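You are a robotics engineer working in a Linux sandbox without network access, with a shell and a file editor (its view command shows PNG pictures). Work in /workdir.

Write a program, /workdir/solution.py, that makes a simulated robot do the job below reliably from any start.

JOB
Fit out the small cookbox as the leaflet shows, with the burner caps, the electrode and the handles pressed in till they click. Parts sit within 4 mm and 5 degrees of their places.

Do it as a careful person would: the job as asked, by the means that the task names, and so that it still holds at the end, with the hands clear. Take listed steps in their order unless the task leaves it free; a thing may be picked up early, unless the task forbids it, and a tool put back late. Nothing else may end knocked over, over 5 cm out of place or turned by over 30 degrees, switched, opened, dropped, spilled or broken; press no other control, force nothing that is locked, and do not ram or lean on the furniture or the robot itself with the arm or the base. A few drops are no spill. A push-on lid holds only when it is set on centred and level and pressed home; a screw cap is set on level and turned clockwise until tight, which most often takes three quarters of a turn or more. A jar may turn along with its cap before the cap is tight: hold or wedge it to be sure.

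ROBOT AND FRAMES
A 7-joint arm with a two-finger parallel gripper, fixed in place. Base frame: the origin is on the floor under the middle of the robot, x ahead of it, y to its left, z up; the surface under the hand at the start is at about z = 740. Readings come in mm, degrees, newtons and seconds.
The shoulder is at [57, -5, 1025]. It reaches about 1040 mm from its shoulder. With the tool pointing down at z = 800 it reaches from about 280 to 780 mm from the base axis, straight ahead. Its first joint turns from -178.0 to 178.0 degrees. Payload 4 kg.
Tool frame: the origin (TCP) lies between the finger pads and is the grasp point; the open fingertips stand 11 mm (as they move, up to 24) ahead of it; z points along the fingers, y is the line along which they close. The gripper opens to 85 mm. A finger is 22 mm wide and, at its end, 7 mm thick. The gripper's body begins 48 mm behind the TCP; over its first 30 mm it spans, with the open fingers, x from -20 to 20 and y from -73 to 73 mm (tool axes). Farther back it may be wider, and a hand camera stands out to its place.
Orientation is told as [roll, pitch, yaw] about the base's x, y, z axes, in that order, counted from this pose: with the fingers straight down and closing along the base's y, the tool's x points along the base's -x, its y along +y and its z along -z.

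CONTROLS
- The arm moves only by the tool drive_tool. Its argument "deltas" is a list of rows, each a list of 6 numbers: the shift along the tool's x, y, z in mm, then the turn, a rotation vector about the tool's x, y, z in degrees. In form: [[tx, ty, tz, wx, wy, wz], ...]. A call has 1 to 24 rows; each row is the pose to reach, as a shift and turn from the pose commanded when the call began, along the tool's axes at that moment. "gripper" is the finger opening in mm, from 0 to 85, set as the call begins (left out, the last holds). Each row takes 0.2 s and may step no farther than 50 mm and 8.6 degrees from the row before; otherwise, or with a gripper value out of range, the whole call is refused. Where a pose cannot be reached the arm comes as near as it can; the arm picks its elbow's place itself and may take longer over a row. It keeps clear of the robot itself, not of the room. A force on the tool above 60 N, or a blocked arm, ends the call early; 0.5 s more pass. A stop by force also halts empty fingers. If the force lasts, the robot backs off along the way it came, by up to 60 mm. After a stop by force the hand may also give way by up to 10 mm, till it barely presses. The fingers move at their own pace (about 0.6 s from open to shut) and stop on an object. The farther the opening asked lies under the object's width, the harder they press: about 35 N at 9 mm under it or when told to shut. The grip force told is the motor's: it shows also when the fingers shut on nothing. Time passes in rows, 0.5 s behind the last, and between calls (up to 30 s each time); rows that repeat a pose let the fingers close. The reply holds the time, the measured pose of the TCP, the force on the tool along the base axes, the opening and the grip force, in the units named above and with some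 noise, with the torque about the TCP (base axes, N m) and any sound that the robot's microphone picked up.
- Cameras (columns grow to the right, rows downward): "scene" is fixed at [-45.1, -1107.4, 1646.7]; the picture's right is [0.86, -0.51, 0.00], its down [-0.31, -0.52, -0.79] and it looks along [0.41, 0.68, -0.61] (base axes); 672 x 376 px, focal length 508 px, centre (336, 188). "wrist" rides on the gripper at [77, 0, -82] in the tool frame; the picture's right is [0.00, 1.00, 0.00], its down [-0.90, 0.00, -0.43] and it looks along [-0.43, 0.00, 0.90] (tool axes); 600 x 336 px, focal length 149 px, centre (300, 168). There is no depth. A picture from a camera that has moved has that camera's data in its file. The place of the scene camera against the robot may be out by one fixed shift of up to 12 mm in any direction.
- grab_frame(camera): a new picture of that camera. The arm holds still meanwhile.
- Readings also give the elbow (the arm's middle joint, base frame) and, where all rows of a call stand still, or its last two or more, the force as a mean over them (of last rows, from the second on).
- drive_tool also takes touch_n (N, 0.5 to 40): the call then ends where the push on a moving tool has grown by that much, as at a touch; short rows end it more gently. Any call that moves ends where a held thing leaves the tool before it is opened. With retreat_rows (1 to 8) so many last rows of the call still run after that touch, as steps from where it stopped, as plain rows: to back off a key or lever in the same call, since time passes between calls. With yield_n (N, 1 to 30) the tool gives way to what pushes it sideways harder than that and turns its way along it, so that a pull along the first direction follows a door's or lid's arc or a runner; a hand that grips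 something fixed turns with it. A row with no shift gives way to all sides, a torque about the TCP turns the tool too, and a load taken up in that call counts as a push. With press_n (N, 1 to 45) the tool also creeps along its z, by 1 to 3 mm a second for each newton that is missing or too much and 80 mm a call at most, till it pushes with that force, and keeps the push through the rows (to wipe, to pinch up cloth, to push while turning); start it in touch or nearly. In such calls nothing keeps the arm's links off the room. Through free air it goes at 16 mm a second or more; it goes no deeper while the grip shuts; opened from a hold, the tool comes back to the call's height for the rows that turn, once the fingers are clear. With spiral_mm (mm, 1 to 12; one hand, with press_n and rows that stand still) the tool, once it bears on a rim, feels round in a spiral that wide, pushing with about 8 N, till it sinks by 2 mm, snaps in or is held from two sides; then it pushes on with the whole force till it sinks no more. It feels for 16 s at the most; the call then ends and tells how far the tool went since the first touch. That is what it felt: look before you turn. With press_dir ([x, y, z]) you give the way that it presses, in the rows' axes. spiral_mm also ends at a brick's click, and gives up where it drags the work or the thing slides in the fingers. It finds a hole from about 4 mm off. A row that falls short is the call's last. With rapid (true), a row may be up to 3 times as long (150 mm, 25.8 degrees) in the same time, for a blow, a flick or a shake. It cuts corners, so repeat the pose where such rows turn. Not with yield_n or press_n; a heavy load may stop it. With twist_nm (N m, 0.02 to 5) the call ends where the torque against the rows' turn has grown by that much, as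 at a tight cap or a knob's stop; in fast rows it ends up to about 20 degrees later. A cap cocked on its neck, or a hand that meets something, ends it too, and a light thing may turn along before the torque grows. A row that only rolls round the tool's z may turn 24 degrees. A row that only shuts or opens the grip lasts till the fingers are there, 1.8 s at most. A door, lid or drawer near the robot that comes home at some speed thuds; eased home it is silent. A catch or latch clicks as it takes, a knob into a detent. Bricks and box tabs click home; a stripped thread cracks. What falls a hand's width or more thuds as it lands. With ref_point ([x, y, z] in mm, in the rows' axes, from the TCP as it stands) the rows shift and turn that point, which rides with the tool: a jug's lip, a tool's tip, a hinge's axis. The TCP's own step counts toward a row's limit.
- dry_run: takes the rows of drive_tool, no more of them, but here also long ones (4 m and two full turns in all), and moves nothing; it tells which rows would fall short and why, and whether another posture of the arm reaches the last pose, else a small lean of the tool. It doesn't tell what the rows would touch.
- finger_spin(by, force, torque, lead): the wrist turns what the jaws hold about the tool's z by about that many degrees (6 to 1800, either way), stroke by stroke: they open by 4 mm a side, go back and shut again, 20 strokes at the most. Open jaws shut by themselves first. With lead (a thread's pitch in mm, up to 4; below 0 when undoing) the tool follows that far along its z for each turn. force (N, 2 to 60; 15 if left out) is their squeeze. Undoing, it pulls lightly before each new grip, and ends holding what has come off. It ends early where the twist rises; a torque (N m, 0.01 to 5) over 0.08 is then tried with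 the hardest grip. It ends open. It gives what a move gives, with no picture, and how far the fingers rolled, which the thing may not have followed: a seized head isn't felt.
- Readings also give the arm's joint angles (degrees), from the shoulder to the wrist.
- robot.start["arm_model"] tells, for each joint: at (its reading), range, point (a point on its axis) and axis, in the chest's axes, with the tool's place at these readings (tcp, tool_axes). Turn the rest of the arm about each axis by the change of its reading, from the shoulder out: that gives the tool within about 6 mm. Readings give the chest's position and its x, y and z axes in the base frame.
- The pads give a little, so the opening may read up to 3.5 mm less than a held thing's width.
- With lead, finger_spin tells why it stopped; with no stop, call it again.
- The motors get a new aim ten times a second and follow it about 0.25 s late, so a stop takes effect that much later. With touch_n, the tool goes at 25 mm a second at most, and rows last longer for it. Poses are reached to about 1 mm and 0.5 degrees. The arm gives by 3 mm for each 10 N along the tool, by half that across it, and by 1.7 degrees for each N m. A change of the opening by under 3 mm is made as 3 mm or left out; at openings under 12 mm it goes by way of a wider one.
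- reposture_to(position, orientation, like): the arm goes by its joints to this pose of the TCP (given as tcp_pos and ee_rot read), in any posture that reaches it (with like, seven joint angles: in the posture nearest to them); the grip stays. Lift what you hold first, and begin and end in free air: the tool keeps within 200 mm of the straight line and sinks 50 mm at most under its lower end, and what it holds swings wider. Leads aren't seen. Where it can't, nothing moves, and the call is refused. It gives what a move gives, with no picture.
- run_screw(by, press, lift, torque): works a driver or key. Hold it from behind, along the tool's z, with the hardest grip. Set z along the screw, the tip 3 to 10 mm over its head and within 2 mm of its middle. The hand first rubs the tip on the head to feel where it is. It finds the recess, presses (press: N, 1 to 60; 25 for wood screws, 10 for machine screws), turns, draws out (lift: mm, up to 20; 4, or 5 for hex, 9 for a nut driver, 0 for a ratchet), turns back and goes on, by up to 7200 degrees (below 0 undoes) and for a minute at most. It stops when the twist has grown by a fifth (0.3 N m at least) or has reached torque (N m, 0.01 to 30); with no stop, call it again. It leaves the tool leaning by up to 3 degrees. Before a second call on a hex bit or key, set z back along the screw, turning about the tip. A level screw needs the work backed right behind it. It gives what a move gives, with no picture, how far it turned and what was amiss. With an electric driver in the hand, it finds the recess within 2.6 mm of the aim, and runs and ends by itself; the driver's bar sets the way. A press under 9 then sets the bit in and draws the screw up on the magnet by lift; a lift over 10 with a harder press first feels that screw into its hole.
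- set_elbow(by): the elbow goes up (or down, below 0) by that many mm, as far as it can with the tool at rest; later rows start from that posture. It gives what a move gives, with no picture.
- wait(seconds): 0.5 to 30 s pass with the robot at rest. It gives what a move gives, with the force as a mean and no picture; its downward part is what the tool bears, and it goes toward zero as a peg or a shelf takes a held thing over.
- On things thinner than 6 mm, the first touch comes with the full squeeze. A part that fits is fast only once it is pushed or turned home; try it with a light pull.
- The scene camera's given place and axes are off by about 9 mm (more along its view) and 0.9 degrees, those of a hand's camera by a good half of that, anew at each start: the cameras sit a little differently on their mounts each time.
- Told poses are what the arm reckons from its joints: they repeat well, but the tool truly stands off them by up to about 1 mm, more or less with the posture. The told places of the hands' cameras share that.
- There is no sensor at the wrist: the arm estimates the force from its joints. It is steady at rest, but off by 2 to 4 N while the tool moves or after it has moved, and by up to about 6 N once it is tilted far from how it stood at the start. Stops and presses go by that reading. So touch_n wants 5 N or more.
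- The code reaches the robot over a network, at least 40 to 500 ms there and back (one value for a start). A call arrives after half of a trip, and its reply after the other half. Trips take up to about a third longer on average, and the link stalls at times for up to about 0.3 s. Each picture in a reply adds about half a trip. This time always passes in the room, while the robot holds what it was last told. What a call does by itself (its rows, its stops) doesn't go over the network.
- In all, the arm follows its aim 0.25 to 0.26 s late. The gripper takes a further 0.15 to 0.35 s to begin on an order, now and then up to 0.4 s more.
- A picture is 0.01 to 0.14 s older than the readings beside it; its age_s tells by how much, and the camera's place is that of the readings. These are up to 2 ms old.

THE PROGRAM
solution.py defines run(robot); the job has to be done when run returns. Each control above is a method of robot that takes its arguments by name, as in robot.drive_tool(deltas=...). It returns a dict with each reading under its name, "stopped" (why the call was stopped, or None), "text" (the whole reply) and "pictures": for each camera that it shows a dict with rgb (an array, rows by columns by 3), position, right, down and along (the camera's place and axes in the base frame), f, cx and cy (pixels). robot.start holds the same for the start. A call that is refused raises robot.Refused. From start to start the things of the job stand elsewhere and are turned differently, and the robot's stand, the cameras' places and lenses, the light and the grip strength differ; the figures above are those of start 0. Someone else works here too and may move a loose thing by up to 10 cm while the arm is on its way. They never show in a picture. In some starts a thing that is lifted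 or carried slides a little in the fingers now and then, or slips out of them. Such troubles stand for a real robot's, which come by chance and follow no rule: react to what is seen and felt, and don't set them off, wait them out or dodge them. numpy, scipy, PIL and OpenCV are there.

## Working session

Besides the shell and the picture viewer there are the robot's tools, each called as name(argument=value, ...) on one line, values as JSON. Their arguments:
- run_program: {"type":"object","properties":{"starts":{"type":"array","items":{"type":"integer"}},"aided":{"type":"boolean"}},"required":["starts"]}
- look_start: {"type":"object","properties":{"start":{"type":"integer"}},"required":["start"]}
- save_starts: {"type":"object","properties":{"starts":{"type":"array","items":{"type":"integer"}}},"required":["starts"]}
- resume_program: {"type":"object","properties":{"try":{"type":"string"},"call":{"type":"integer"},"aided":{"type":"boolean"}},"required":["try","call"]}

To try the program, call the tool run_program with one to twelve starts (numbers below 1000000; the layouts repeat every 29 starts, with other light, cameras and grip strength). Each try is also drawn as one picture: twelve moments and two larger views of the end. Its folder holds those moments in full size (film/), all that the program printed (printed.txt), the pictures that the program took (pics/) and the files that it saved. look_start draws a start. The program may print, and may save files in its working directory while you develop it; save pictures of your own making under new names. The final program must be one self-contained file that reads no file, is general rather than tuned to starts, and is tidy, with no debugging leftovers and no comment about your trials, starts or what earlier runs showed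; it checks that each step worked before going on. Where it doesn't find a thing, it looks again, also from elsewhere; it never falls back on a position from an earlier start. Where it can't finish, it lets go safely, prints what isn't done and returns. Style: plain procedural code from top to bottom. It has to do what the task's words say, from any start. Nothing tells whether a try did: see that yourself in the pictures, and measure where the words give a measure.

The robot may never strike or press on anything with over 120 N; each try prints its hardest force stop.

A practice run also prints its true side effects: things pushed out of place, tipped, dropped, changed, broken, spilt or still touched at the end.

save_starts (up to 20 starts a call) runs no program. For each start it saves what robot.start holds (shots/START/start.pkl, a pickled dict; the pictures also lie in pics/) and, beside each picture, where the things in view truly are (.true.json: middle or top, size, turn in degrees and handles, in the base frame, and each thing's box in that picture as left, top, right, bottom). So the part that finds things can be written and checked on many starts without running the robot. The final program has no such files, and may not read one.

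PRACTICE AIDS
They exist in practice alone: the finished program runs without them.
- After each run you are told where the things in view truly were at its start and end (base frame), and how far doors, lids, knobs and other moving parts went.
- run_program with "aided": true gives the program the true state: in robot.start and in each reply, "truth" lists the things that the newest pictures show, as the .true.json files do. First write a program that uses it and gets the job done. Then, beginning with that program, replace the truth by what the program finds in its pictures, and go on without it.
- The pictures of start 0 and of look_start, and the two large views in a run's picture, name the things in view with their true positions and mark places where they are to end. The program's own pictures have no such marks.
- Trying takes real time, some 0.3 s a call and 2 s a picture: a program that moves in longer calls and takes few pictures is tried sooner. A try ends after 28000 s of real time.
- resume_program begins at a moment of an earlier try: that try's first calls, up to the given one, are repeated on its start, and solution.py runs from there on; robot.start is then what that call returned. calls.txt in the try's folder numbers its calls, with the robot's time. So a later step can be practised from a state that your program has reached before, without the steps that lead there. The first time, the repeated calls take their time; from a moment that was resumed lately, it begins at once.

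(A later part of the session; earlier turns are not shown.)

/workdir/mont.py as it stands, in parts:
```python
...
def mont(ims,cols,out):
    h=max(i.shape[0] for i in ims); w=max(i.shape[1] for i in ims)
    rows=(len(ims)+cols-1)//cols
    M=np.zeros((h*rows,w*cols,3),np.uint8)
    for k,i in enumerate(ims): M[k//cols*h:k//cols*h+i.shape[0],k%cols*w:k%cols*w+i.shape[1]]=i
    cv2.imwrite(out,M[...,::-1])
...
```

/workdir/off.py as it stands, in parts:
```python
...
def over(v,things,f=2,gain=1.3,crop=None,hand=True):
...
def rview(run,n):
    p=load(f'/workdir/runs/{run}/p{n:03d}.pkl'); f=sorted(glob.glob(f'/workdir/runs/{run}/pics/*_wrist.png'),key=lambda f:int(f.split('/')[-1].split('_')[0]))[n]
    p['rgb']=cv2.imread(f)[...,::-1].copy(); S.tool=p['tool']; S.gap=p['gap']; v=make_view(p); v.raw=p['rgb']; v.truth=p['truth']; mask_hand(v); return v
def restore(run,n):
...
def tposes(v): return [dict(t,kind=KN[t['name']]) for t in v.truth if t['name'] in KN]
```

```bash
cd /workdir && cat dev.py ed.py off.py odd.py lg.sh show.py pl.sh det.sh t6.py t2.py; ls runs | tail -30; du -sh runs; df -h . | tail -1
```

```text
# ---- dev wrapper
import pickle, time, traceback, copy
np.set_printoptions(suppress=True, precision=1, linewidth=200)
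KN={'short burner':'burner','burner cap':'cap','crossover tube':'tube','spark electrode':'electrode','short heat tent':'tent','small grate':'grate','carry handle':'handle','small cookbox':'box'}
D=SimpleNamespace(depth=0,n=0,calls=0,truth=[],states=0)
def note(*a):
    with open('log.txt','a') as f: print('%4.0f c%d p%d'%(S.reply['t'],D.calls,D.n),' '*D.depth,*a,file=f)
def pz(p):
    q=inv(S.frame)@p
    return '%s yaw%.0f tilt%.0f'%(q[:3,3],np.degrees(np.arctan2(q[1,0],q[0,0])),np.degrees(np.arccos(np.clip(q[2,2],-1,1))))
def terr(kind,p):
    c=[t for t in D.truth if KN.get(t['name'])==kind]
    if not c: return ''
    t=min(c,key=lambda t:norm(t['centre']-p[:3,3])); e=S.frame[:3,:3].T@(t['centre']-p[:3,3])
    y=(t['yaw']-np.degrees(np.arctan2(p[1,0],p[0,0]))+45)%90-45
    return 'TRUE%s%s t%s'%(e[:2] if kind=='box' else e,'' if kind in('cap','electrode') else ' y%.1f'%y,t.get('tilt'))
def th(t): return '%s %s s%.2f %s'%(t.kind,pz(t.pose),t.score,terr(t.kind,t.pose))
STD=('t','tcp_pos','ee_rot','ft_force','ft_torque','finger_gap','finger_force','joint angles','elbow','chest position','chest axes',"joints allow a turn about the tool's z of",'mean force')
class Spy:
    def __init__(s,r): s.r=r; s.start=r.start; s.Refused=r.Refused
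    def drive_tool(s,**k):
        D.calls+=1; r=s.r.drive_tool(**k); print(D.calls,r['t'],len(k['deltas']),r['tcp_pos'],r['ee_rot'],r['joint angles'],r['ft_force'],r['finger_gap'],{a:b for a,b in k.items() if a!='deltas'},file=open('moves.txt','a'))
        x=[l for l in r['text'].split('\n') if l.split(':')[0] not in STD and not l.startswith('mean')]
        x=[l.split('; the commanded')[0] for l in x if 'changed by as much' not in l]
        if x: note('!',' / '.join(x)[:230],'F',r['ft_force'],'gap',r['finger_gap'],'' if 'touch_n' in k or 'press_n' in k else (r['tcp_pos'],r['ee_rot'],r['joint angles']))
        return r
    def reposture_to(s,**k):
        D.calls+=1; note('REPOSTURE',S.reply['joint angles']); r=s.r.reposture_to(**k); note(r['joint angles']); return r
    def grab_frame(s,**k):
        D.calls+=1; D.n+=1; r=s.r.grab_frame(**k); D.truth=r.get('truth') or []
        p=dict(r['pictures'][k['camera']]); p.pop('rgb'); p.update(tool=S.tool,gap=S.gap,truth=D.truth,call=D.calls,state=state())
        pickle.dump(p,open('p%03d.pkl'%D.n,'wb')); return r
def state(): return {k:getattr(S,k,None) for k in('mount','table_colour','camera','frame','in_hand','failed')}|dict(box=S.box.pose,things=[(t.kind,t.pose,t.seat,t.score) for t in S.things],held=S.held and S.held.kind)
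def spy(name,after=None,before=None):
    if name not in globals(): return
    f=globals()[name]
    def g(*a,**k):
        t=time.process_time(); b=before(*a) if before else None; D.depth+=1
        try: r=f(*a,**k)
        finally: D.depth-=1
        t=time.process_time()-t; x=after(r,b,*a) if after else bool(r)
        if x is not None: note(name,x,'[%.0fs]'%t if t>4 else '')
        return r
    globals()[name]=g
def lean_(t): return np.degrees(np.arccos(np.clip(-t[2,2],-1,1)))
spy('spot_box',lambda r,b,*a:th(S.box)); spy('find_box',lambda r,b,*a:(bool(r),th(S.box),between(np.eye(4),S.mount)))
spy('map_table',lambda r,b,*a:np.savez_compressed('table.npz',top=S.top,tall=S.tall))
spy('update_things',lambda r,b,*a:'; '.join(['+'+th(t) for t in S.things if not any(t is o and norm(p[:3,3]-t.pose[:3,3])<5 for o,p in b)]+['-'+o.kind for o,p in b if not any(t is o for t in S.things)]) or None,lambda *a:[(t,t.pose) for t in S.things])
spy('study',lambda r,b,p,v:th(p)+(' ripple %.0f %.3f'%slot_roll(p,v) if p.kind in('tube','burner') else '')+' views %d'%len(v))
spy('next_move',lambda p,b,k:'NONE '+k if p is None else None)
def pl(p): note('>>',p.purpose,p.part.kind,'cost %.1f'%p.cost,'lean %.0f,%.0f'%(lean_(p.tool),lean_(p.goal@p.grip)),'grip',p.grip[:3,3],'to',pz(p.goal))
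spy('pick',lambda r,b,p:(r,S.gap),pl); spy('slide',None,pl); spy('seat'); spy('lay'); spy('put_aside'); spy('survey',lambda r,*a:len(r))
spy('travel',lambda r,b,g,*a:None if r else ('FAILED',pz(g),pz(S.tool)))
spy('reach_for',lambda r,b,p,*a:('NONE' if r is None else r[-1][:3,3]-p.tool[:3,3],'s%.2f'%D.fit,terr(p.part.kind,p.part.pose)))
spy('fit',lambda r,*a:setattr(D,'fit',r))
spy('feel',lambda r,b,p,*a:(r,'left %.1f'%(S.tool[2,3]-p[-1][2,3]),(inv(S.box.pose)@S.tool@S.in_hand)[:3,3] if S.held else '') if r or S.held else None)
spy('press',lambda r,*a:(r,(inv(S.box.pose)@S.tool@(S.in_hand if S.held else shift(z=41.2)))[:3,3],S.reply['ft_force']))
spy('look_in_hand',lambda r,b,*a:'%s s%.2f %s'%(between(b,S.in_hand),S.held.score,terr(S.held.kind,S.tool@S.in_hand)),lambda *a:S.in_hand)
spy('check_box',lambda r,b,v:'%s %s s%.2f %s'%(r,between(b,S.box.pose)[[0,1,5]],D.fit,terr('box',S.box.pose)),lambda v:S.box.pose)
spy('sits_right',lambda r,b,p:'%s %s s%.2f %s'%(r,getattr(S,'miss',''),p.score,terr(p.kind,p.pose)))
real_run=run
def run(robot):
    try: real_run(Spy(robot))
    except Exception: note(traceback.format_exc()); print(traceback.format_exc()[-500:])
    note('END cpu %.0f'%time.process_time())
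import glob
def rep(a,b,n=1):
    hits=[f for f in sorted(glob.glob('/workdir/src/*.py')) if a in open(f).read()]
    assert len(hits)>=1,('missing',a[:80])
    tot=sum(open(f).read().count(a) for f in hits)
    assert n==0 or tot==n,('count',tot,a[:80])
    for f in hits:
        s=open(f).read(); open(f,'w').write(s.replace(a,b))
def fn(text,after=None):
    import re
    text=text.strip('\n'); name=re.search(r'^def (\w+)',text,re.M).group(1)
    for f in sorted(glob.glob('/workdir/src/*.py')):
        s=open(f).read(); m=re.search(r'^(@\w+\n)?def %s\(.*?\n\n\n'%(after or name),s,re.M|re.S)
        if m:
            open(f,'w').write(s[:m.end() if after else m.start()]+text+'\n\n\n'+s[m.end():]); return
    raise SystemExit('no fn '+name)
def rm(name):
    import re
    for f in sorted(glob.glob('/workdir/src/*.py')):
        s=open(f).read(); m=re.search(r'^(@\w+\n)?def %s\(.*?\n\n\n'%name,s,re.M|re.S)
        if m: open(f,'w').write(s[:m.start()]+s[m.end():]); return
    raise SystemExit('no fn '+name)
import glob,pickle,time,sys
from mont import load,mont,up
for f_ in sorted(glob.glob('/workdir/src/*.py')): exec(compile(open(f_).read(),f_,'exec'))
np.set_printoptions(suppress=True,precision=2,linewidth=200)
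S.shoulder=np.array([60,0,1025.]); S.mount=np.eye(4); S.table=740.
def views_of(D):
    V=[]
    for p in D:
        S.tool=p['tool']; S.gap=p['gap']; v=make_view(p); v.raw=p['rgb']; v.tag=p.get('tag'); mask_hand(v,10); V.append(v)
    return V
def over(v,things,f=2,gain=1.3,crop=None,hand=True):
    a=np.clip(up(v.raw,f)*gain,0,255).astype(np.uint8)
    for t in things:
        i=shown_edges(t,v,[o for o in things if o is not t],False)
        if len(i):
            for x,y in ((project(v,apply(t.pose,t.shape.points[i]))+.5)*f).astype(int): a[y,x]=(0,255,0)
    if hand: a[cv2.morphologyEx(cv2.resize(v.clear,None,fx=f,fy=f),cv2.MORPH_GRADIENT,np.ones((2,2)))>0]=(255,0,255)
    if crop is not None:
        c=((project(v,crop[0])+.5)*f).astype(int); w,h=crop[1:]; x=int(np.clip(c[0]-w//2,0,a.shape[1]-w)); y=int(np.clip(c[1]-h//2,0,a.shape[0]-h)); a=a[y:y+h,x:x+w]
    return a
RUNS={int(f.split('start')[1].split('/')[0]):f for f in sorted(glob.glob('/workdir/runs/01[12]_start*/views.pkl'))}
RUNS=dict(sorted(RUNS.items()))
BOX=[b for _,b in load('/workdir/boxes.pkl')]
KN={'short burner':'burner','burner cap':'cap','crossover tube':'tube','spark electrode':'electrode','short heat tent':'tent','small grate':'grate','carry handle':'handle','small cookbox':'box'}
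def truths(D):
    T={}
    for p in D:
        for t in p['truth']:
            if t['name'] in KN and not any(k[0]==t['name'] and norm(np.subtract(k[1],t['centre']))<4 for k in T): T[t['name'],tuple(t['centre'])]=dict(t,kind=KN[t['name']])
    return list(T.values())
def ready(s):
    D=load(RUNS[s]); S.mount,S.table_colour,B,S.camera=load('/workdir/cal.pkl')[s]; V=views_of(D)
    for v in V: mask_hand(v)
    S.box=make_thing('box',B); S.things=[S.box]; S.table=B[2,3]
    return V,truths(D)
def as_old(v,frame):
    L=inv(frame)@v.told@S.mount
    return dict(rgb=v.raw,position=L[:3,3],right=L[:3,0],down=L[:3,1],along=L[:3,2],f=v.focal,cx=300,cy=168)
def tpose(t):
    return shift(*t['centre'])@turn(z=t['yaw']+{'tube':0}.get(t['kind'],90))
def rview(run,n):
    p=load(f'/workdir/runs/{run}/p{n:03d}.pkl'); f=sorted(glob.glob(f'/workdir/runs/{run}/pics/*_wrist.png'),key=lambda f:int(f.split('/')[-1].split('_')[0]))[n]
    p['rgb']=cv2.imread(f)[...,::-1].copy(); S.tool=p['tool']; S.gap=p['gap']; v=make_view(p); v.raw=p['rgb']; v.truth=p['truth']; mask_hand(v); return v
def restore(run,n):
    p=load(f'/workdir/runs/{run}/p{n:03d}.pkl'); st=p['state']
    for k in('mount','table_colour','camera','frame','in_hand','failed'): setattr(S,k,st[k])
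    S.box=make_thing('box',st['box']); S.things=[]; S.mistaken={}; S.random=np.random.default_rng(0)
    for k,po,se,sc in st['things']: t=make_thing(k,po); t.seat=se; t.score=sc; S.things.append(t)
    S.aim=S.tool=p['tool']; S.gap=S.held_gap=p['gap']; S.held=st['held'] and make_thing(st['held'],S.tool@S.in_hand)
    try: z=np.load(f'/workdir/runs/{run}/table.npz'); S.top,S.tall=z['top'],z['tall']
    except OSError: pass
    S.reply={'joint angles':[0]*7}
def tposes(v): return [dict(t,kind=KN[t['name']]) for t in v.truth if t['name'] in KN]
import sys,glob,re,numpy as np
def arr(s): return np.array([float(x) for x in s.split()])
for f in sorted(glob.glob(f'/workdir/runs/{sys.argv[1]}*/log.txt'),key=lambda f:int(f.split('start')[1].split('/')[0])):
    L=open(f).read().split('\n'); s=int(f.split('start')[1].split('/')[0]); print('==',f.split('/')[-2],'L%d'%(s%29),L[-2].strip()); kind=''; n=0
    for l in L:
        m=re.search(r'>> (\w+) (\w+)',l)
        if m: kind=m.group(2)
        t=re.search(r'TRUE\[([^\]]*)\]',l); e=abs(arr(t.group(1))).max() if t else 0
        bad=any(w in l for w in('left the tool','out of reach','FAILED','NONE','REPOSTURE','Error','pick (False','seat False','slide False','lay False','press (False','check_box False','sits_right False','thud','blocked','above 60','locate','>> lay','>> slide')) or ('survey' in l and int(l.split()[2][1:])>25)
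        bad|=('study' in l and e>3) or ('look_in_hand' in l and e>2.2) or ('sits_right' in l and (e>2.5 or not re.search(r' t[012] ',l)))
        if '>> slide' in l and len(sys.argv)>2: bad=False
        if bad and n<14:
            n+=1; l=re.sub(r'\s+',' ',l); l=re.sub(r' F \[.*','',l) if 'left the' in l else l
            print('  ',kind[:3],l[:135])
awk -v a=$2 -v b=$3 '$1>=a && $1<=b' runs/$1/log.txt | sed 's/  */ /g; s/array//; s/\[ /[/g' | grep -v "${4:-zzz}" | cut -c1-150
from off import *
I=[]
for a in sys.argv[1:]:
    run,ns=a.split(':')
    for n in map(int,ns.split(',')):
        try: restore(run,n+1); ih=S.in_hand
        except OSError: ih=None
        restore(run,n); v=rview(run,n)
        if S.held and ih is not None: S.held.pose=S.tool@ih
        I+=[np.uint8(np.clip(up(v.raw,2)*1.7,0,255))[40:560,350:850],over(v,[S.held] if S.held else S.things,2,1.7)[40:560,350:850]]
mont(I,4,'v/a.png')
export OMP_NUM_THREADS=1 OPENBLAS_NUM_THREADS=1; python t6.py 0 1 2 3 4 5 6 7 8 9 10 11 > /tmp/a.txt 2>&1 & python t6.py 13 14 15 17 19 20 22 23 24 25 26 27 > /tmp/b.txt 2>&1; wait; cat /tmp/a.txt /tmp/b.txt
export OMP_NUM_THREADS=1 OPENBLAS_NUM_THREADS=1; python t2.py /tmp/a.pkl 0 1 2 3 4 5 6 7 8 9 10 11 > /tmp/a.txt & python t2.py /tmp/b.pkl 13 14 15 17 19 20 22 23 24 25 26 27 > /tmp/b.txt; wait; cat /tmp/a.txt /tmp/b.txt
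from off import *
R={**load('det_a.pkl'),**load('det_b.pkl')}; CAL=load('cal.pkl')
for s in ([int(a) for a in sys.argv[1:]] or R):
    T,S.top,S.tall=R[s]; S.frame=CAL[s][2]; S.box=make_thing('box',S.frame); S.things=[make_thing(k,p) for k,p in T]; S.failed=[]; S.held=None
    for t in S.things:
        if t.kind in('tent','tube','grate') : t.pose=shift(*t.pose[:2,3],S.frame[2,3])@turn(z=np.degrees(np.arctan2(t.pose[1,0],t.pose[0,0])))@KINDS[t.kind].rests[0]
        lo=apply(t.pose,t.shape.corners)[:,2].min()-S.frame[2,3]
        if lo<2.5: t.pose=shift(z=-lo)@t.pose
    out=[]; t0=time.time()
    for kind in LEAFLET:
        o=[]
        for i in range(7):
            if not loose(kind): break
            p=next_move(kind)
            if p is None: o.append('NONE'); break
            lean=lambda t:np.degrees(np.arccos(np.clip(-t[2,2],-1,1)))
            o.append(('' if p.purpose=='seat' else p.purpose+('' if p.part.kind==kind else p.part.kind)+'%d:'%norm(between(p.part.pose,p.goal)[:2]))+'%.1f'%p.cost+('(%.0f,%.0f)'%(lean(p.tool),lean(p.goal@p.grip)) if max(lean(p.tool),lean(p.goal@p.grip))>8 else ''))
            p.part.pose=p.goal
            if p.purpose=='seat': p.part.seat=inv(S.frame)@p.goal
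        out.append(kind[:2]+' '+' '.join(o))
    print(s,'|'.join(out),'%.0fs'%(time.time()-t0),flush=True)
from off import *
R={}
for s in ([int(a) for a in sys.argv[2:]] or RUNS):
    V,T=ready(s); S.things=[]; S.frame=S.box.pose; S.mistaken={}; t0=time.time()
    map_table(V[3:]); update_things(V[3:]); out=[]; t1=time.time()-t0
    for k in KINDS:
        o=[]
        for th in [t for t in S.things if t.kind==k]:
            c=[t for t in T if t['kind']==k]; x=''
            if c:
                vs=best_views(th,V[3:]); study(th,vs)
                t=min(c,key=lambda t:norm(t['centre']-th.pose[:3,3])); e=norm(t['centre']-th.pose[:3,3]); a=np.degrees(np.arccos(np.clip(th.pose[2,2],-1,1)))-t.get('tilt',0)
                if k in('burner','tube'): x='~%d'%(1000*slot_roll(th,vs)[1])
            else: e=norm((inv(S.frame)@th.pose)[:2,3]-((-223,0) if k[0]=='h' else (-193.3,326))); a=0
            o.append(('%.1f'%(th.score)+x+('' if e<3 and abs(a)<4 else '[%.0f,%.0f]'%(e,a)) if e<25 else 'x%.1f'%(th.score)))
        out.append(k[:2]+('R' if 'rack' in k else '')+' '+','.join(o))
    print(s,'|'.join(out),'%.0fs'%t1,flush=True); R[s]=([(t.kind,t.pose) for t in S.things],S.top,S.tall.astype(np.int16))
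pickle.dump(R,open(sys.argv[1],'wb'))
011_start6
011_start7
011_start8
011_start9
012_start13
012_start14
012_start15
012_start17
012_start19
012_start20
012_start22
012_start23
012_start24
012_start25
012_start26
012_start27
013_start2
013_start9
014_start2
014_start9
015_start0
015_start1
015_start2
015_start3
015_start4
015_start5
015_start6
015_start7
015_start8
015_start9
1.5G	runs
/dev/vda        252G  3.0G   79G   4% /
```

View /workdir/start0/pics/000_scene.png

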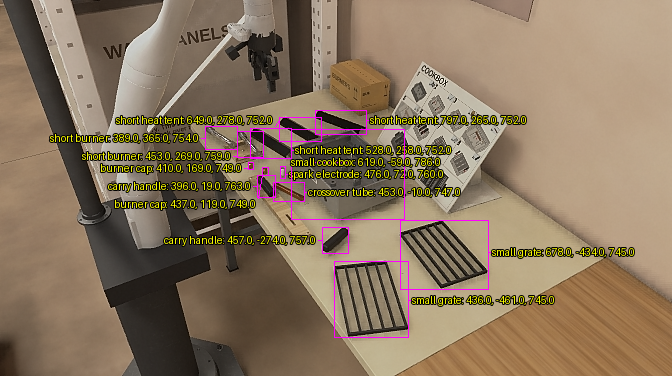

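```bash
cd /workdir && python odd.py 015; ls runs/015_start9 | grep -v pkl; ls runs/015_start9/film
```

```text
== 015_start0 L0 718 c459 p158  END cpu 110
   ten  486 c294 p107 >> slide tent cost 6.3 lean 16,16 grip [ 0. 7. 24.4] to [104.1 296. 12.4] yaw113 tilt0
   han  650 c406 p144 look_in_hand [ 0.3 -0. 0.6 -0. -0.3 -0. ] s0.79 TRUE[0.9 1.1 2.3] y-0.3 t0 
== 015_start1 L1 875 c555 p184  END cpu 133
   tub  321 c182 p70 >> slide tube cost 5.7 lean 0,0 grip [ 0. 8. 29.7] to [-155.3 176.6 7. ] yaw98 tilt0
   han  696 c446 p155 >> lay handle cost 23.0 lean 58,32 grip [-6. 13.7 -0. ] to [-188. 486. 45.] yaw88 tilt90
   han  696 c446 p155 travel ('FAILED', '[-274.9 309.8 226.7] yaw-90 tilt122', '[-344.6 244.7 80.4] yaw88 tilt180') 
   han  696 c446 p155 reach_for ('NONE', 's0.54', 'TRUE[0.5 1.5 0.4] y0.7 t90') 
   han  696 c446 p155 pick (False, 0.0) 
   han  705 c452 p158 >> lay handle cost 25.9 lean 58,32 grip [ 4. 13.7 -0. ] to [-188. 486. 45.] yaw88 tilt90
   han  728 c460 p160 travel ('FAILED', '[-189.2 479.4 243.5] yaw30 tilt148', '[-274.2 300.1 46.1] yaw-91 tilt122') 
   han  728 c460 p160 lay False 
   han  748 c474 p164 >> lay handle cost 19.6 lean 58,32 grip [-16. 13.7 -0. ] to [-50. 324. 45.] yaw88 tilt90
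   han  791 c497 p170 >> lay handle cost 8.4 lean 45,45 grip [-14. 0. 31.7] to [-48. 278. 17.] yaw-90 tilt0
== 015_start2 L2 901 c542 p176  END cpu 110
   han  743 c453 p153 seat False 
   han  765 c467 p157 >> lay handle cost 70.6 lean 32,58 grip [-10. 17.7 0. ] to [-50. 260. 45.] yaw19 tilt90
   han  787 c478 p160 look_in_hand [-1.2 0. 1.2 -0. -0.3 -0. ] s0.69 TRUE[-0.3 0.5 3.4] y-4.3 t90 
   han  806 c489 p163 >> lay handle cost 21.2 lean 32,32 grip [ 16. -13.7 -0. ] to [ 0. -264. 45.] yaw19 tilt90
== 015_start3 L3 1098 c717 p220  END cpu 141
   bur  150 c83 p37 >> lay burner cost 9.4 lean 14,20 grip [ 5. -13.1 15.6] to [-180. 492. 13.] yaw60 tilt20
   bur  170 c93 p40 look_in_hand [-0. -0.4 -1.2 0. 1. -0.4] s0.40 TRUE[-0.3 0.8 -2.8] y-2.3 t14 
   bur  188 c104 p43 >> lay burner cost 6.7 lean 22,22 grip [-13.5 -7.5 20.6] to [-180. 494. 10.5] yaw30 tilt1
   bur  239 c132 p51 ! stopped in row 3: the held thing left the tool
   bur  241 c132 p51 pick (False, 4.0) 
   cap  392 c226 p81 next_move NONE tube [9s]
   tub  409 c232 p84 >> slide tube cost 6.0 lean 0,0 grip [ 0. 8. 29.7] to [-153.7 176. 7. ] yaw96 tilt0
   ten  577 c339 p119 reach_for ('NONE', 's0.00', 'TRUE[-60.3 -58. -0.5] y-0.7 t0') 
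   ten  577 c339 p119 pick (False, 56.9) 
   gra  717 c439 p155 >> slide grate cost 7.0 lean 20,20 grip [-26.8 64. 23.7] to [ -17.8 -323.5 5.1] yaw0 tilt0
   gra  756 c462 p161 ! stopped in row 4: the held thing left the tool
   gra  757 c462 p161 travel ('FAILED', '[ 0.4 -67.2 126. ] yaw-0 tilt180', '[ -17.4 -324.7 118.5] yaw1 tilt180') 
   gra  757 c462 p161 seat False 
   gra  798 c490 p168 look_in_hand [ 1.4 0. 0.5 0. -2.4 -0.1] s0.60 TRUE[-3.5 0.6 0.5] y-0.1 t3 
== 015_start4 L4 841 c499 p176  END cpu 146
   tub  357 c187 p70 look_in_hand [-0.4 0.1 2.8 0. -0.8 0.1] s0.74 TRUE[ 0.5 -1.2 3. ] y0.3 t0 
   ten  538 c303 p110 >> slide tent cost 6.3 lean 16,16 grip [ 0. 7. 24.4] to [ 82.7 284. 12.4] yaw112 tilt0
   gra  691 c402 p139 look_in_hand [ 1.2 0. 0.3 0. -2.3 -0. ] s0.49 TRUE[-2.7 0.6 1.6] y0.0 t3 
   gra  698 c407 p139 seat False 
   gra  703 c410 p140 look_in_hand [-0.6 0.2 5.1 -0.1 -8.7 0.1] s0.51 TRUE[-2.6 1.5 2. ] y0.2 t9 
   gra  741 c436 p146 ! stopped in row 2: the held thing left the tool
   gra  742 c436 p146 travel ('FAILED', '[ -0. 67.1 132.3] yaw0 tilt180', '[ -0.2 67.4 134.4] yaw0 tilt180') 
   gra  742 c436 p146 seat False 
   gra  746 c438 p146 next_move NONE grate 
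   gra  771 c458 p156 survey 10 
   gra  771 c458 p156 next_move NONE grate 
   gra  802 c478 p166 survey 10 
   gra  802 c478 p166 next_move NONE grate 
   gra  833 c498 p176 survey 10 
== 015_start5 L5 996 c505 p170  END cpu 141
   bur  173 c71 p33 look_in_hand [-0. 0.1 -0.4 -0. 0.5 0. ] s0.34 TRUE[-0.1 -1. -2.3] y0.2 t7 
   bur  185 c79 p34 look_in_hand [-0.4 0.5 -2.8 -0. 1.4 0.2] s0.34 TRUE[ 0.1 0. -3.7] y-0.1 t8 
   bur  197 c87 p35 look_in_hand [-0. -0.1 1.1 0. -0.3 -0. ] s0.39 TRUE[-0.4 -1.1 -2.9] y-0.1 t6 
   bur  207 c92 p35 seat False 
   cap  356 c173 p61 ! stopped in row 5: the held thing left the tool
   cap  358 c173 p61 travel ('FAILED', '[62.3 71.7 86.4] yaw0 tilt170', '[ -19.4 -221.4 141.1] yaw38 tilt170') 
   cap  358 c173 p61 seat False 
   cap  392 c191 p67 look_in_hand [ 0. 0. -1.5 -0. 0.3 0. ] s0.57 TRUE[-0.3 -0.1 -3. ] t0 
   cap  482 c246 p82 next_move NONE tube [9s]
   cap  503 c252 p85 study tube [-151.3 -73.2 7. ] yaw97 tilt0 s1.13 TRUE[-0.2 9.7 0.8] y-0.5 t0 ripple 4 0.110 views 3 
   tub  515 c258 p87 look_in_hand [-0.2 0. 0.1 0. -0. 0. ] s0.18 TRUE[-2.5 9.1 -1.5] y1.5 t5 
   tub  522 c262 p88 look_in_hand [0.8 0. 5.8 0. 9.1 0. ] s0.39 TRUE[-0.9 8.8 4.5] y0.9 t13 
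   tub  544 c276 p92 sits_right True [ 0.1 3.3 0.1 0.1 -0. -0.4] s0.62 TRUE[0.2 4. 1.6] y0.0 t0 
   ten  726 c377 p128 >> slide tent cost 7.6 lean 24,24 grip [ 0. 10.3 23.2] to [-15. 320. 12.5] yaw99 tilt0
== 015_start6 L6 926 c546 p175  END cpu 123
   tub  419 c214 p75 seat False 
   han  865 c502 p164 seat False 
== 015_start7 L7 778 c473 p162  END cpu 103
   tub  323 c175 p67 >> slide tube cost 5.9 lean 0,0 grip [ 0. 8. 29.7] to [-270.7 -177.6 7. ] yaw92 tilt0
   ten  528 c308 p111 >> slide tent cost 7.5 lean 19,19 grip [-28.3 7.4 25.9] to [ 5.1 289.1 12.5] yaw105 tilt0
== 015_start8 L8 1073 c615 p201  END cpu 162
   bur  131 c62 p29 ! stopped in row 4: the held thing left the tool
   bur  132 c62 p29 travel ('FAILED', '[-11.4 72.1 92. ] yaw0 tilt180', '[-166.4 336.7 125. ] yaw-90 tilt177') 
   bur  132 c62 p29 seat False 
   bur  217 c105 p45 study burner [-191.8 320.5 20.6] yaw-58 tilt92 s1.01 TRUE[1. 1. 3.4] y-11.0 t104 ripple 3 0.072 views 3 
   bur  217 c105 p45 >> lay burner cost 14.3 lean 42,31 grip [-13.5 -16.8 14.1] to [-180. 494. 13.] yaw60 tilt20
   bur  235 c111 p47 look_in_hand [ 1.2 -0.4 0.3 -0. -0. -0. ] s0.32 TRUE[1.6 2.2 3. ] y-10.5 t103 
   bur  248 c116 p48 look_in_hand [ 0.1 -0.2 -0.3 0. 0.3 -0.2] s0.35 TRUE[ 0.8 -1.7 3.1] y-5.0 t30 
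   bur  270 c127 p51 >> lay burner cost 6.2 lean 22,22 grip [-28.5 -7.5 20.6] to [-180. 494. 10.5] yaw60 tilt1
   tub  474 c240 p87 >> slide tube cost 6.9 lean 0,0 grip [ 0. 8. 29.7] to [-171.9 188.5 7. ] yaw80 tilt0
   ten  715 c382 p133 ! heard: thud / stopped in row 8: the held thing left the tool
   ten  717 c382 p133 travel ('FAILED', '[ -0.4 -72.1 124.4] yaw0 tilt180', '[-79.9 219.6 135.6] yaw73 tilt180') 
   ten  717 c382 p133 seat False 
   gra  793 c432 p151 ! stopped in row 3: the held thing left the tool
   gra  796 c432 p151 pick (False, 16.4) 
== 015_start9 L9 386 c198 p78  END cpu 105
   cap  280 c153 p61 reach_for ('NONE', 's0.01', 'TRUE[ 1. 92.3 0.6] t0') 
   cap  280 c153 p61 pick (False, 28.1) 
   cap  315 c173 p69 ! heard: thud / stopped in row 9: the held thing left the tool
   cap  318 c173 p69 travel ('FAILED', '[67.9 72.1 84.2] yaw-0 tilt180', '[-41.1 11.6 139.3] yaw-6 tilt180') 
   cap  318 c173 p69 seat False 
   cap  321 c175 p69 next_move NONE cap 
   cap  339 c182 p72 study cap [-42.1 10.7 8.8] yaw24 tilt0 s0.00 TRUE[-14.2 -31.9 14.6] t90 views 3 
   cap  339 c182 p72 next_move NONE cap 
   cap  362 c190 p75 study cap [-45.1 9.8 8.8] yaw24 tilt0 s0.00 TRUE[-11.1 -31. 14.6] t90 views 3 
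   cap  362 c190 p75 next_move NONE cap 
   cap  380 c197 p78 study cap [-45.5 9.7 8.8] yaw24 tilt0 s0.00 TRUE[-10.8 -30.9 14.6] t90 views 3 
   cap  380 c197 p78 next_move NONE cap 
calls.txt
film
film.png
log.txt
moves.txt
pics
printed.txt
solution.py
table.npz
00_0s.png
01_23s.png
02_40s.png
03_55s.png
04_72s.png
05_135s.png
06_166s.png
07_204s.png
08_244s.png
09_275s.png
10_326s.png
11_386s.png
```

```bash
cd /workdir && cat mont.py; grep -h sits_right runs/015_*/log.txt | sed 's/  */ /g' | awk '{print}' | cut -c1-120 | sed -n '27,52p'; cat > t.py <<'E'
from off import *
I=[]
run='015_start9'
for n in (57,58,59,60,70,71,72,73):
    restore(run,n); v=rview(run,n); I.append(np.uint8(np.clip(v.raw*1.5,0,255)))
mont(I,2,'v/a.png')
E
python t.py
```

```text
import sys,pickle,cv2,numpy as np
def load(f): return pickle.load(open(f,'rb'))
def mont(ims,cols,out):
    h=max(i.shape[0] for i in ims); w=max(i.shape[1] for i in ims)
    rows=(len(ims)+cols-1)//cols
    M=np.zeros((h*rows,w*cols,3),np.uint8)
    for k,i in enumerate(ims): M[k//cols*h:k//cols*h+i.shape[0],k%cols*w:k%cols*w+i.shape[1]]=i
    cv2.imwrite(out,M[...,::-1])
def up(a,f): return cv2.resize(a,None,fx=f,fy=f,interpolation=cv2.INTER_CUBIC)
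 148 c77 p34 sits_right True [ 0.6 0.3 -0.2 -0.1 -0.4 0.1] s0.51 TRUE[-0.7 -0.8 0.8] y-0.3 t0 
 201 c107 p44 sits_right True [ 0.5 -0. -0.6 0.1 0.1 0.6] s0.42 TRUE[ 0. -0.7 0.8] y-0.2 t0 
 259 c138 p54 sits_right True [ 0.6 0.1 -0.1 -0. -0. 0.1] s0.66 TRUE[-0.3 -1.1 0.3] t0 
 310 c169 p64 sits_right True [0.7 0.2 0.1 0. 0. 0. ] s0.63 TRUE[ 0.2 -1.1 0.3] t0 
 354 c198 p74 sits_right True [ 0.5 0.2 0.4 -0. 0. -0. ] s0.67 TRUE[ 0.6 -0.8 1.3] y-0.2 t0 
 408 c229 p84 sits_right True [-0.1 0.1 -0. -0. -0. 0. ] s0.61 TRUE[-0.5 -0.6 0.3] t0 
 462 c266 p95 sits_right True [ 0.2 -0.2 1. -0.1 -0.1 0. ] s0.61 TRUE[-0.6 -0.7 1. ] y-0.2 t0 
 506 c295 p105 sits_right True [ 0.2 0.5 1.4 -0.7 -0.1 -0. ] s0.68 TRUE[-0.9 0.2 0.9] y-0.2 t0 
 552 c324 p115 sits_right True [ 0.6 -0.3 0.8 0.1 -0.2 -0.3] s0.63 TRUE[ 0.7 -1.7 0.8] y-0.2 t0 
 594 c353 p125 sits_right True [ 1. 0.1 -0.1 -0.2 -0.1 0. ] s0.71 TRUE[-0.1 -0.5 0.8] y-0.3 t0 
 636 c382 p135 sits_right True [ 0.3 -0.2 -0.2 0. -0.2 -0.1] s0.60 TRUE[ 0.4 -1.5 0.8] y-0.2 t0 
 689 c416 p145 sits_right True [-0.4 0.2 -0.5 -0.1 -0.1 -0.2] s0.91 TRUE[-1.4 -0.6 0.3] y-0.2 t0 
 899 c541 p176 sits_right True [-0.4 0.3 -1. 0. 0.1 0.4] s0.88 TRUE[-0.2 -1.2 0.3] y-0.2 t0 
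 142 c77 p34 sits_right True [-0. -0.2 -0.1 0. 0.4 0.4] s0.60 TRUE[0.6 0.7 0.4] y-0.0 t0 
 293 c164 p61 sits_right True [ 0.5 -0.9 -0.7 -0.2 0.1 0. ] s0.58 TRUE[0.5 0.7 0.5] y-0.1 t0 
 341 c195 p71 sits_right True [ 0.4 0.5 -0.2 -0. 0.1 0. ] s0.68 TRUE[ 0.8 0.6 -0.1] t0 
 392 c226 p81 sits_right True [ 0.3 0.7 -0.5 -0. 0. -0. ] s0.84 TRUE[ 0.5 0.8 -0.2] t0 
 477 c270 p95 sits_right True [-0.8 0.3 -0.1 -0.2 -0.3 -0.3] s0.69 TRUE[0.2 0.8 0.8] y-0.1 t0 
 520 c301 p105 sits_right True [-0.1 0.4 -0. -0. -0. -0. ] s0.67 TRUE[ 0.3 0.7 -0.1] t0 
 564 c330 p115 sits_right True [ 0.2 -0.1 1.2 -0. -0.1 0.1] s0.66 TRUE[ 0.1 -0.1 0.4] y-0.1 t0 
 626 c374 p132 sits_right True [-0.2 -0.3 0.4 0.3 -0.3 -0.3] s0.67 TRUE[ 0.1 -0.3 0.4] y-0.1 t0 
 664 c403 p142 sits_right True [-0.7 -0.8 1.3 -0.9 0. -0. ] s0.78 TRUE[ 0.1 -0.5 0.5] y-0.1 t0 
 704 c432 p152 sits_right True [ 0.4 -1. -1. -0.1 -0.1 -0.1] s0.65 TRUE[ 1.1 -0.4 0.1] y-0.1 t0 
1002 c647 p200 sits_right True [ 0.8 0.5 1.3 0.9 0.1 -0.3] s0.34 TRUE[-5. 0.4 5. ] y-0.1 t3 
1050 c682 p210 sits_right True [-0.3 -0.8 -1.5 -0.1 -0. 0.1] s0.92 TRUE[ 0. -0.3 -0.6] y0.0 t0 
1096 c716 p220 sits_right True [ 0.1 0.8 0.2 -0.1 -0.3 0.8] s0.90 TRUE[-0.2 0.1 -0.6] y1.0 t0 
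```

View /workdir/v/a.png

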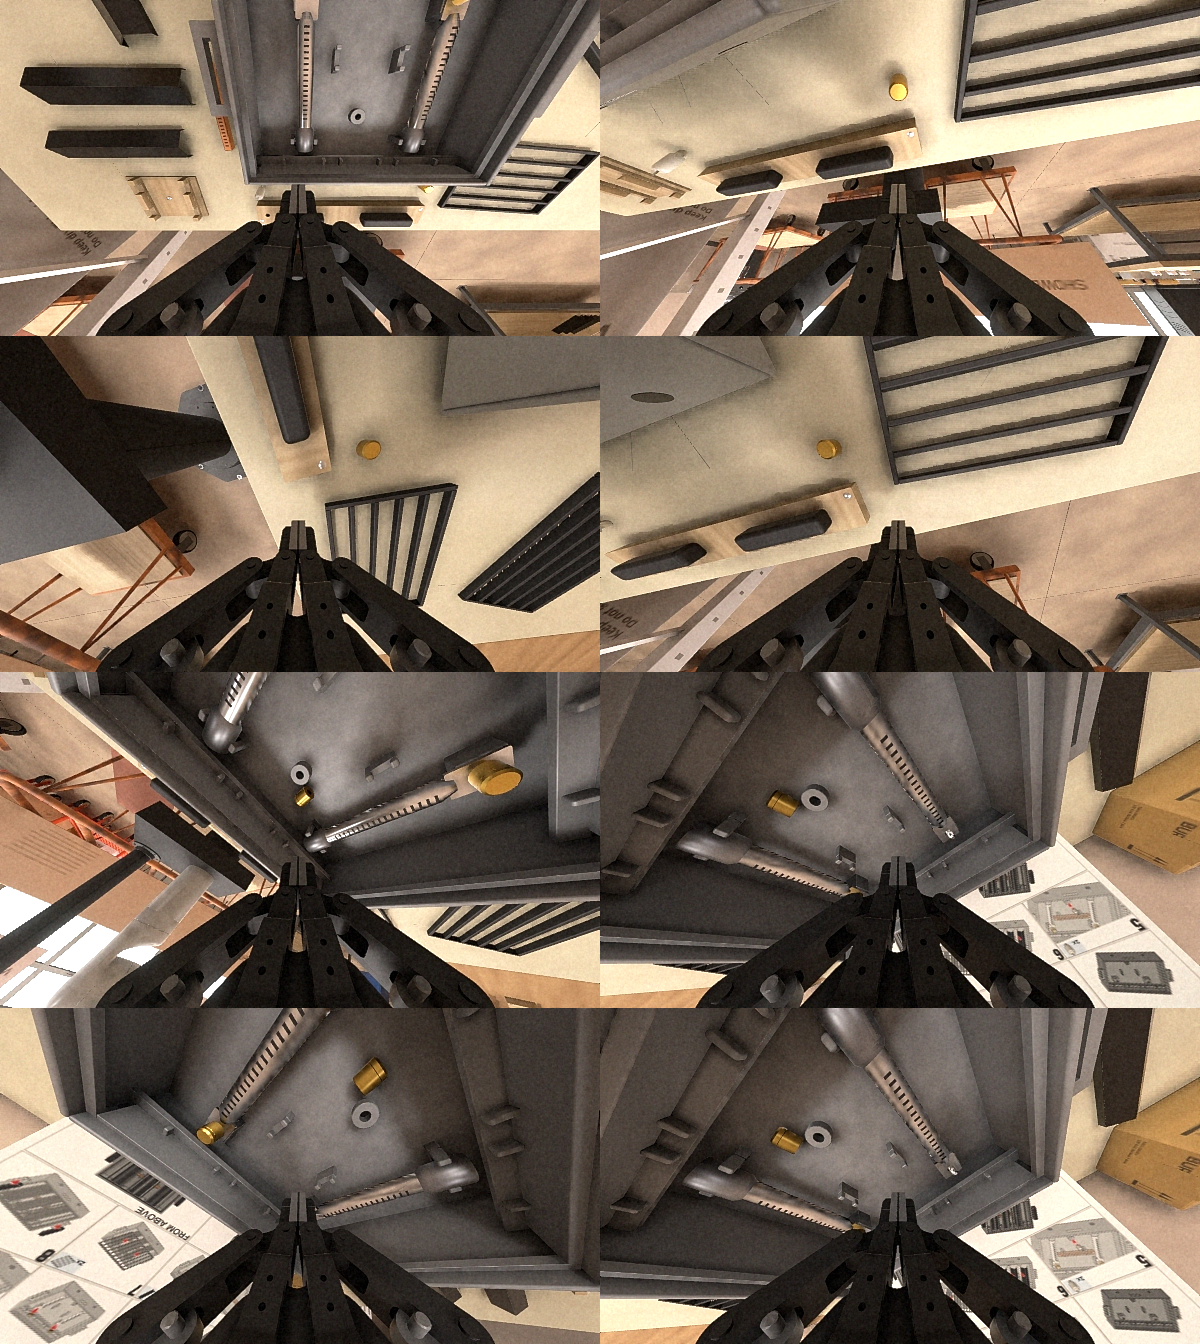

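```bash
cd /workdir && cat > t.py <<'E'
from off import *
I=[]
run='015_start9'
for n in list(range(70,79))+[58,59,60,66,67,68]:
    restore(run,n); v=rview(run,n)
    c=[t for t in tposes(v) if t['kind']=='cap']; t=min(c,key=lambda t:t['centre'][2]); 
    if n==70: print(t)
    I.append(over(v,[],6,1.6,(np.array(t['centre'],float),220,220),False))
mont(I,5,'v/a.png')
E
python t.py
```

```text
{'name': 'burner cap', 'centre': [563.0, 20.0, 763.0], 'size': [16.0, 16.0, 18.0], 'yaw': 97.0, 'tilt': 90, 'foot_top_z': [753.0, 773.0], 'kind': 'cap'}
```

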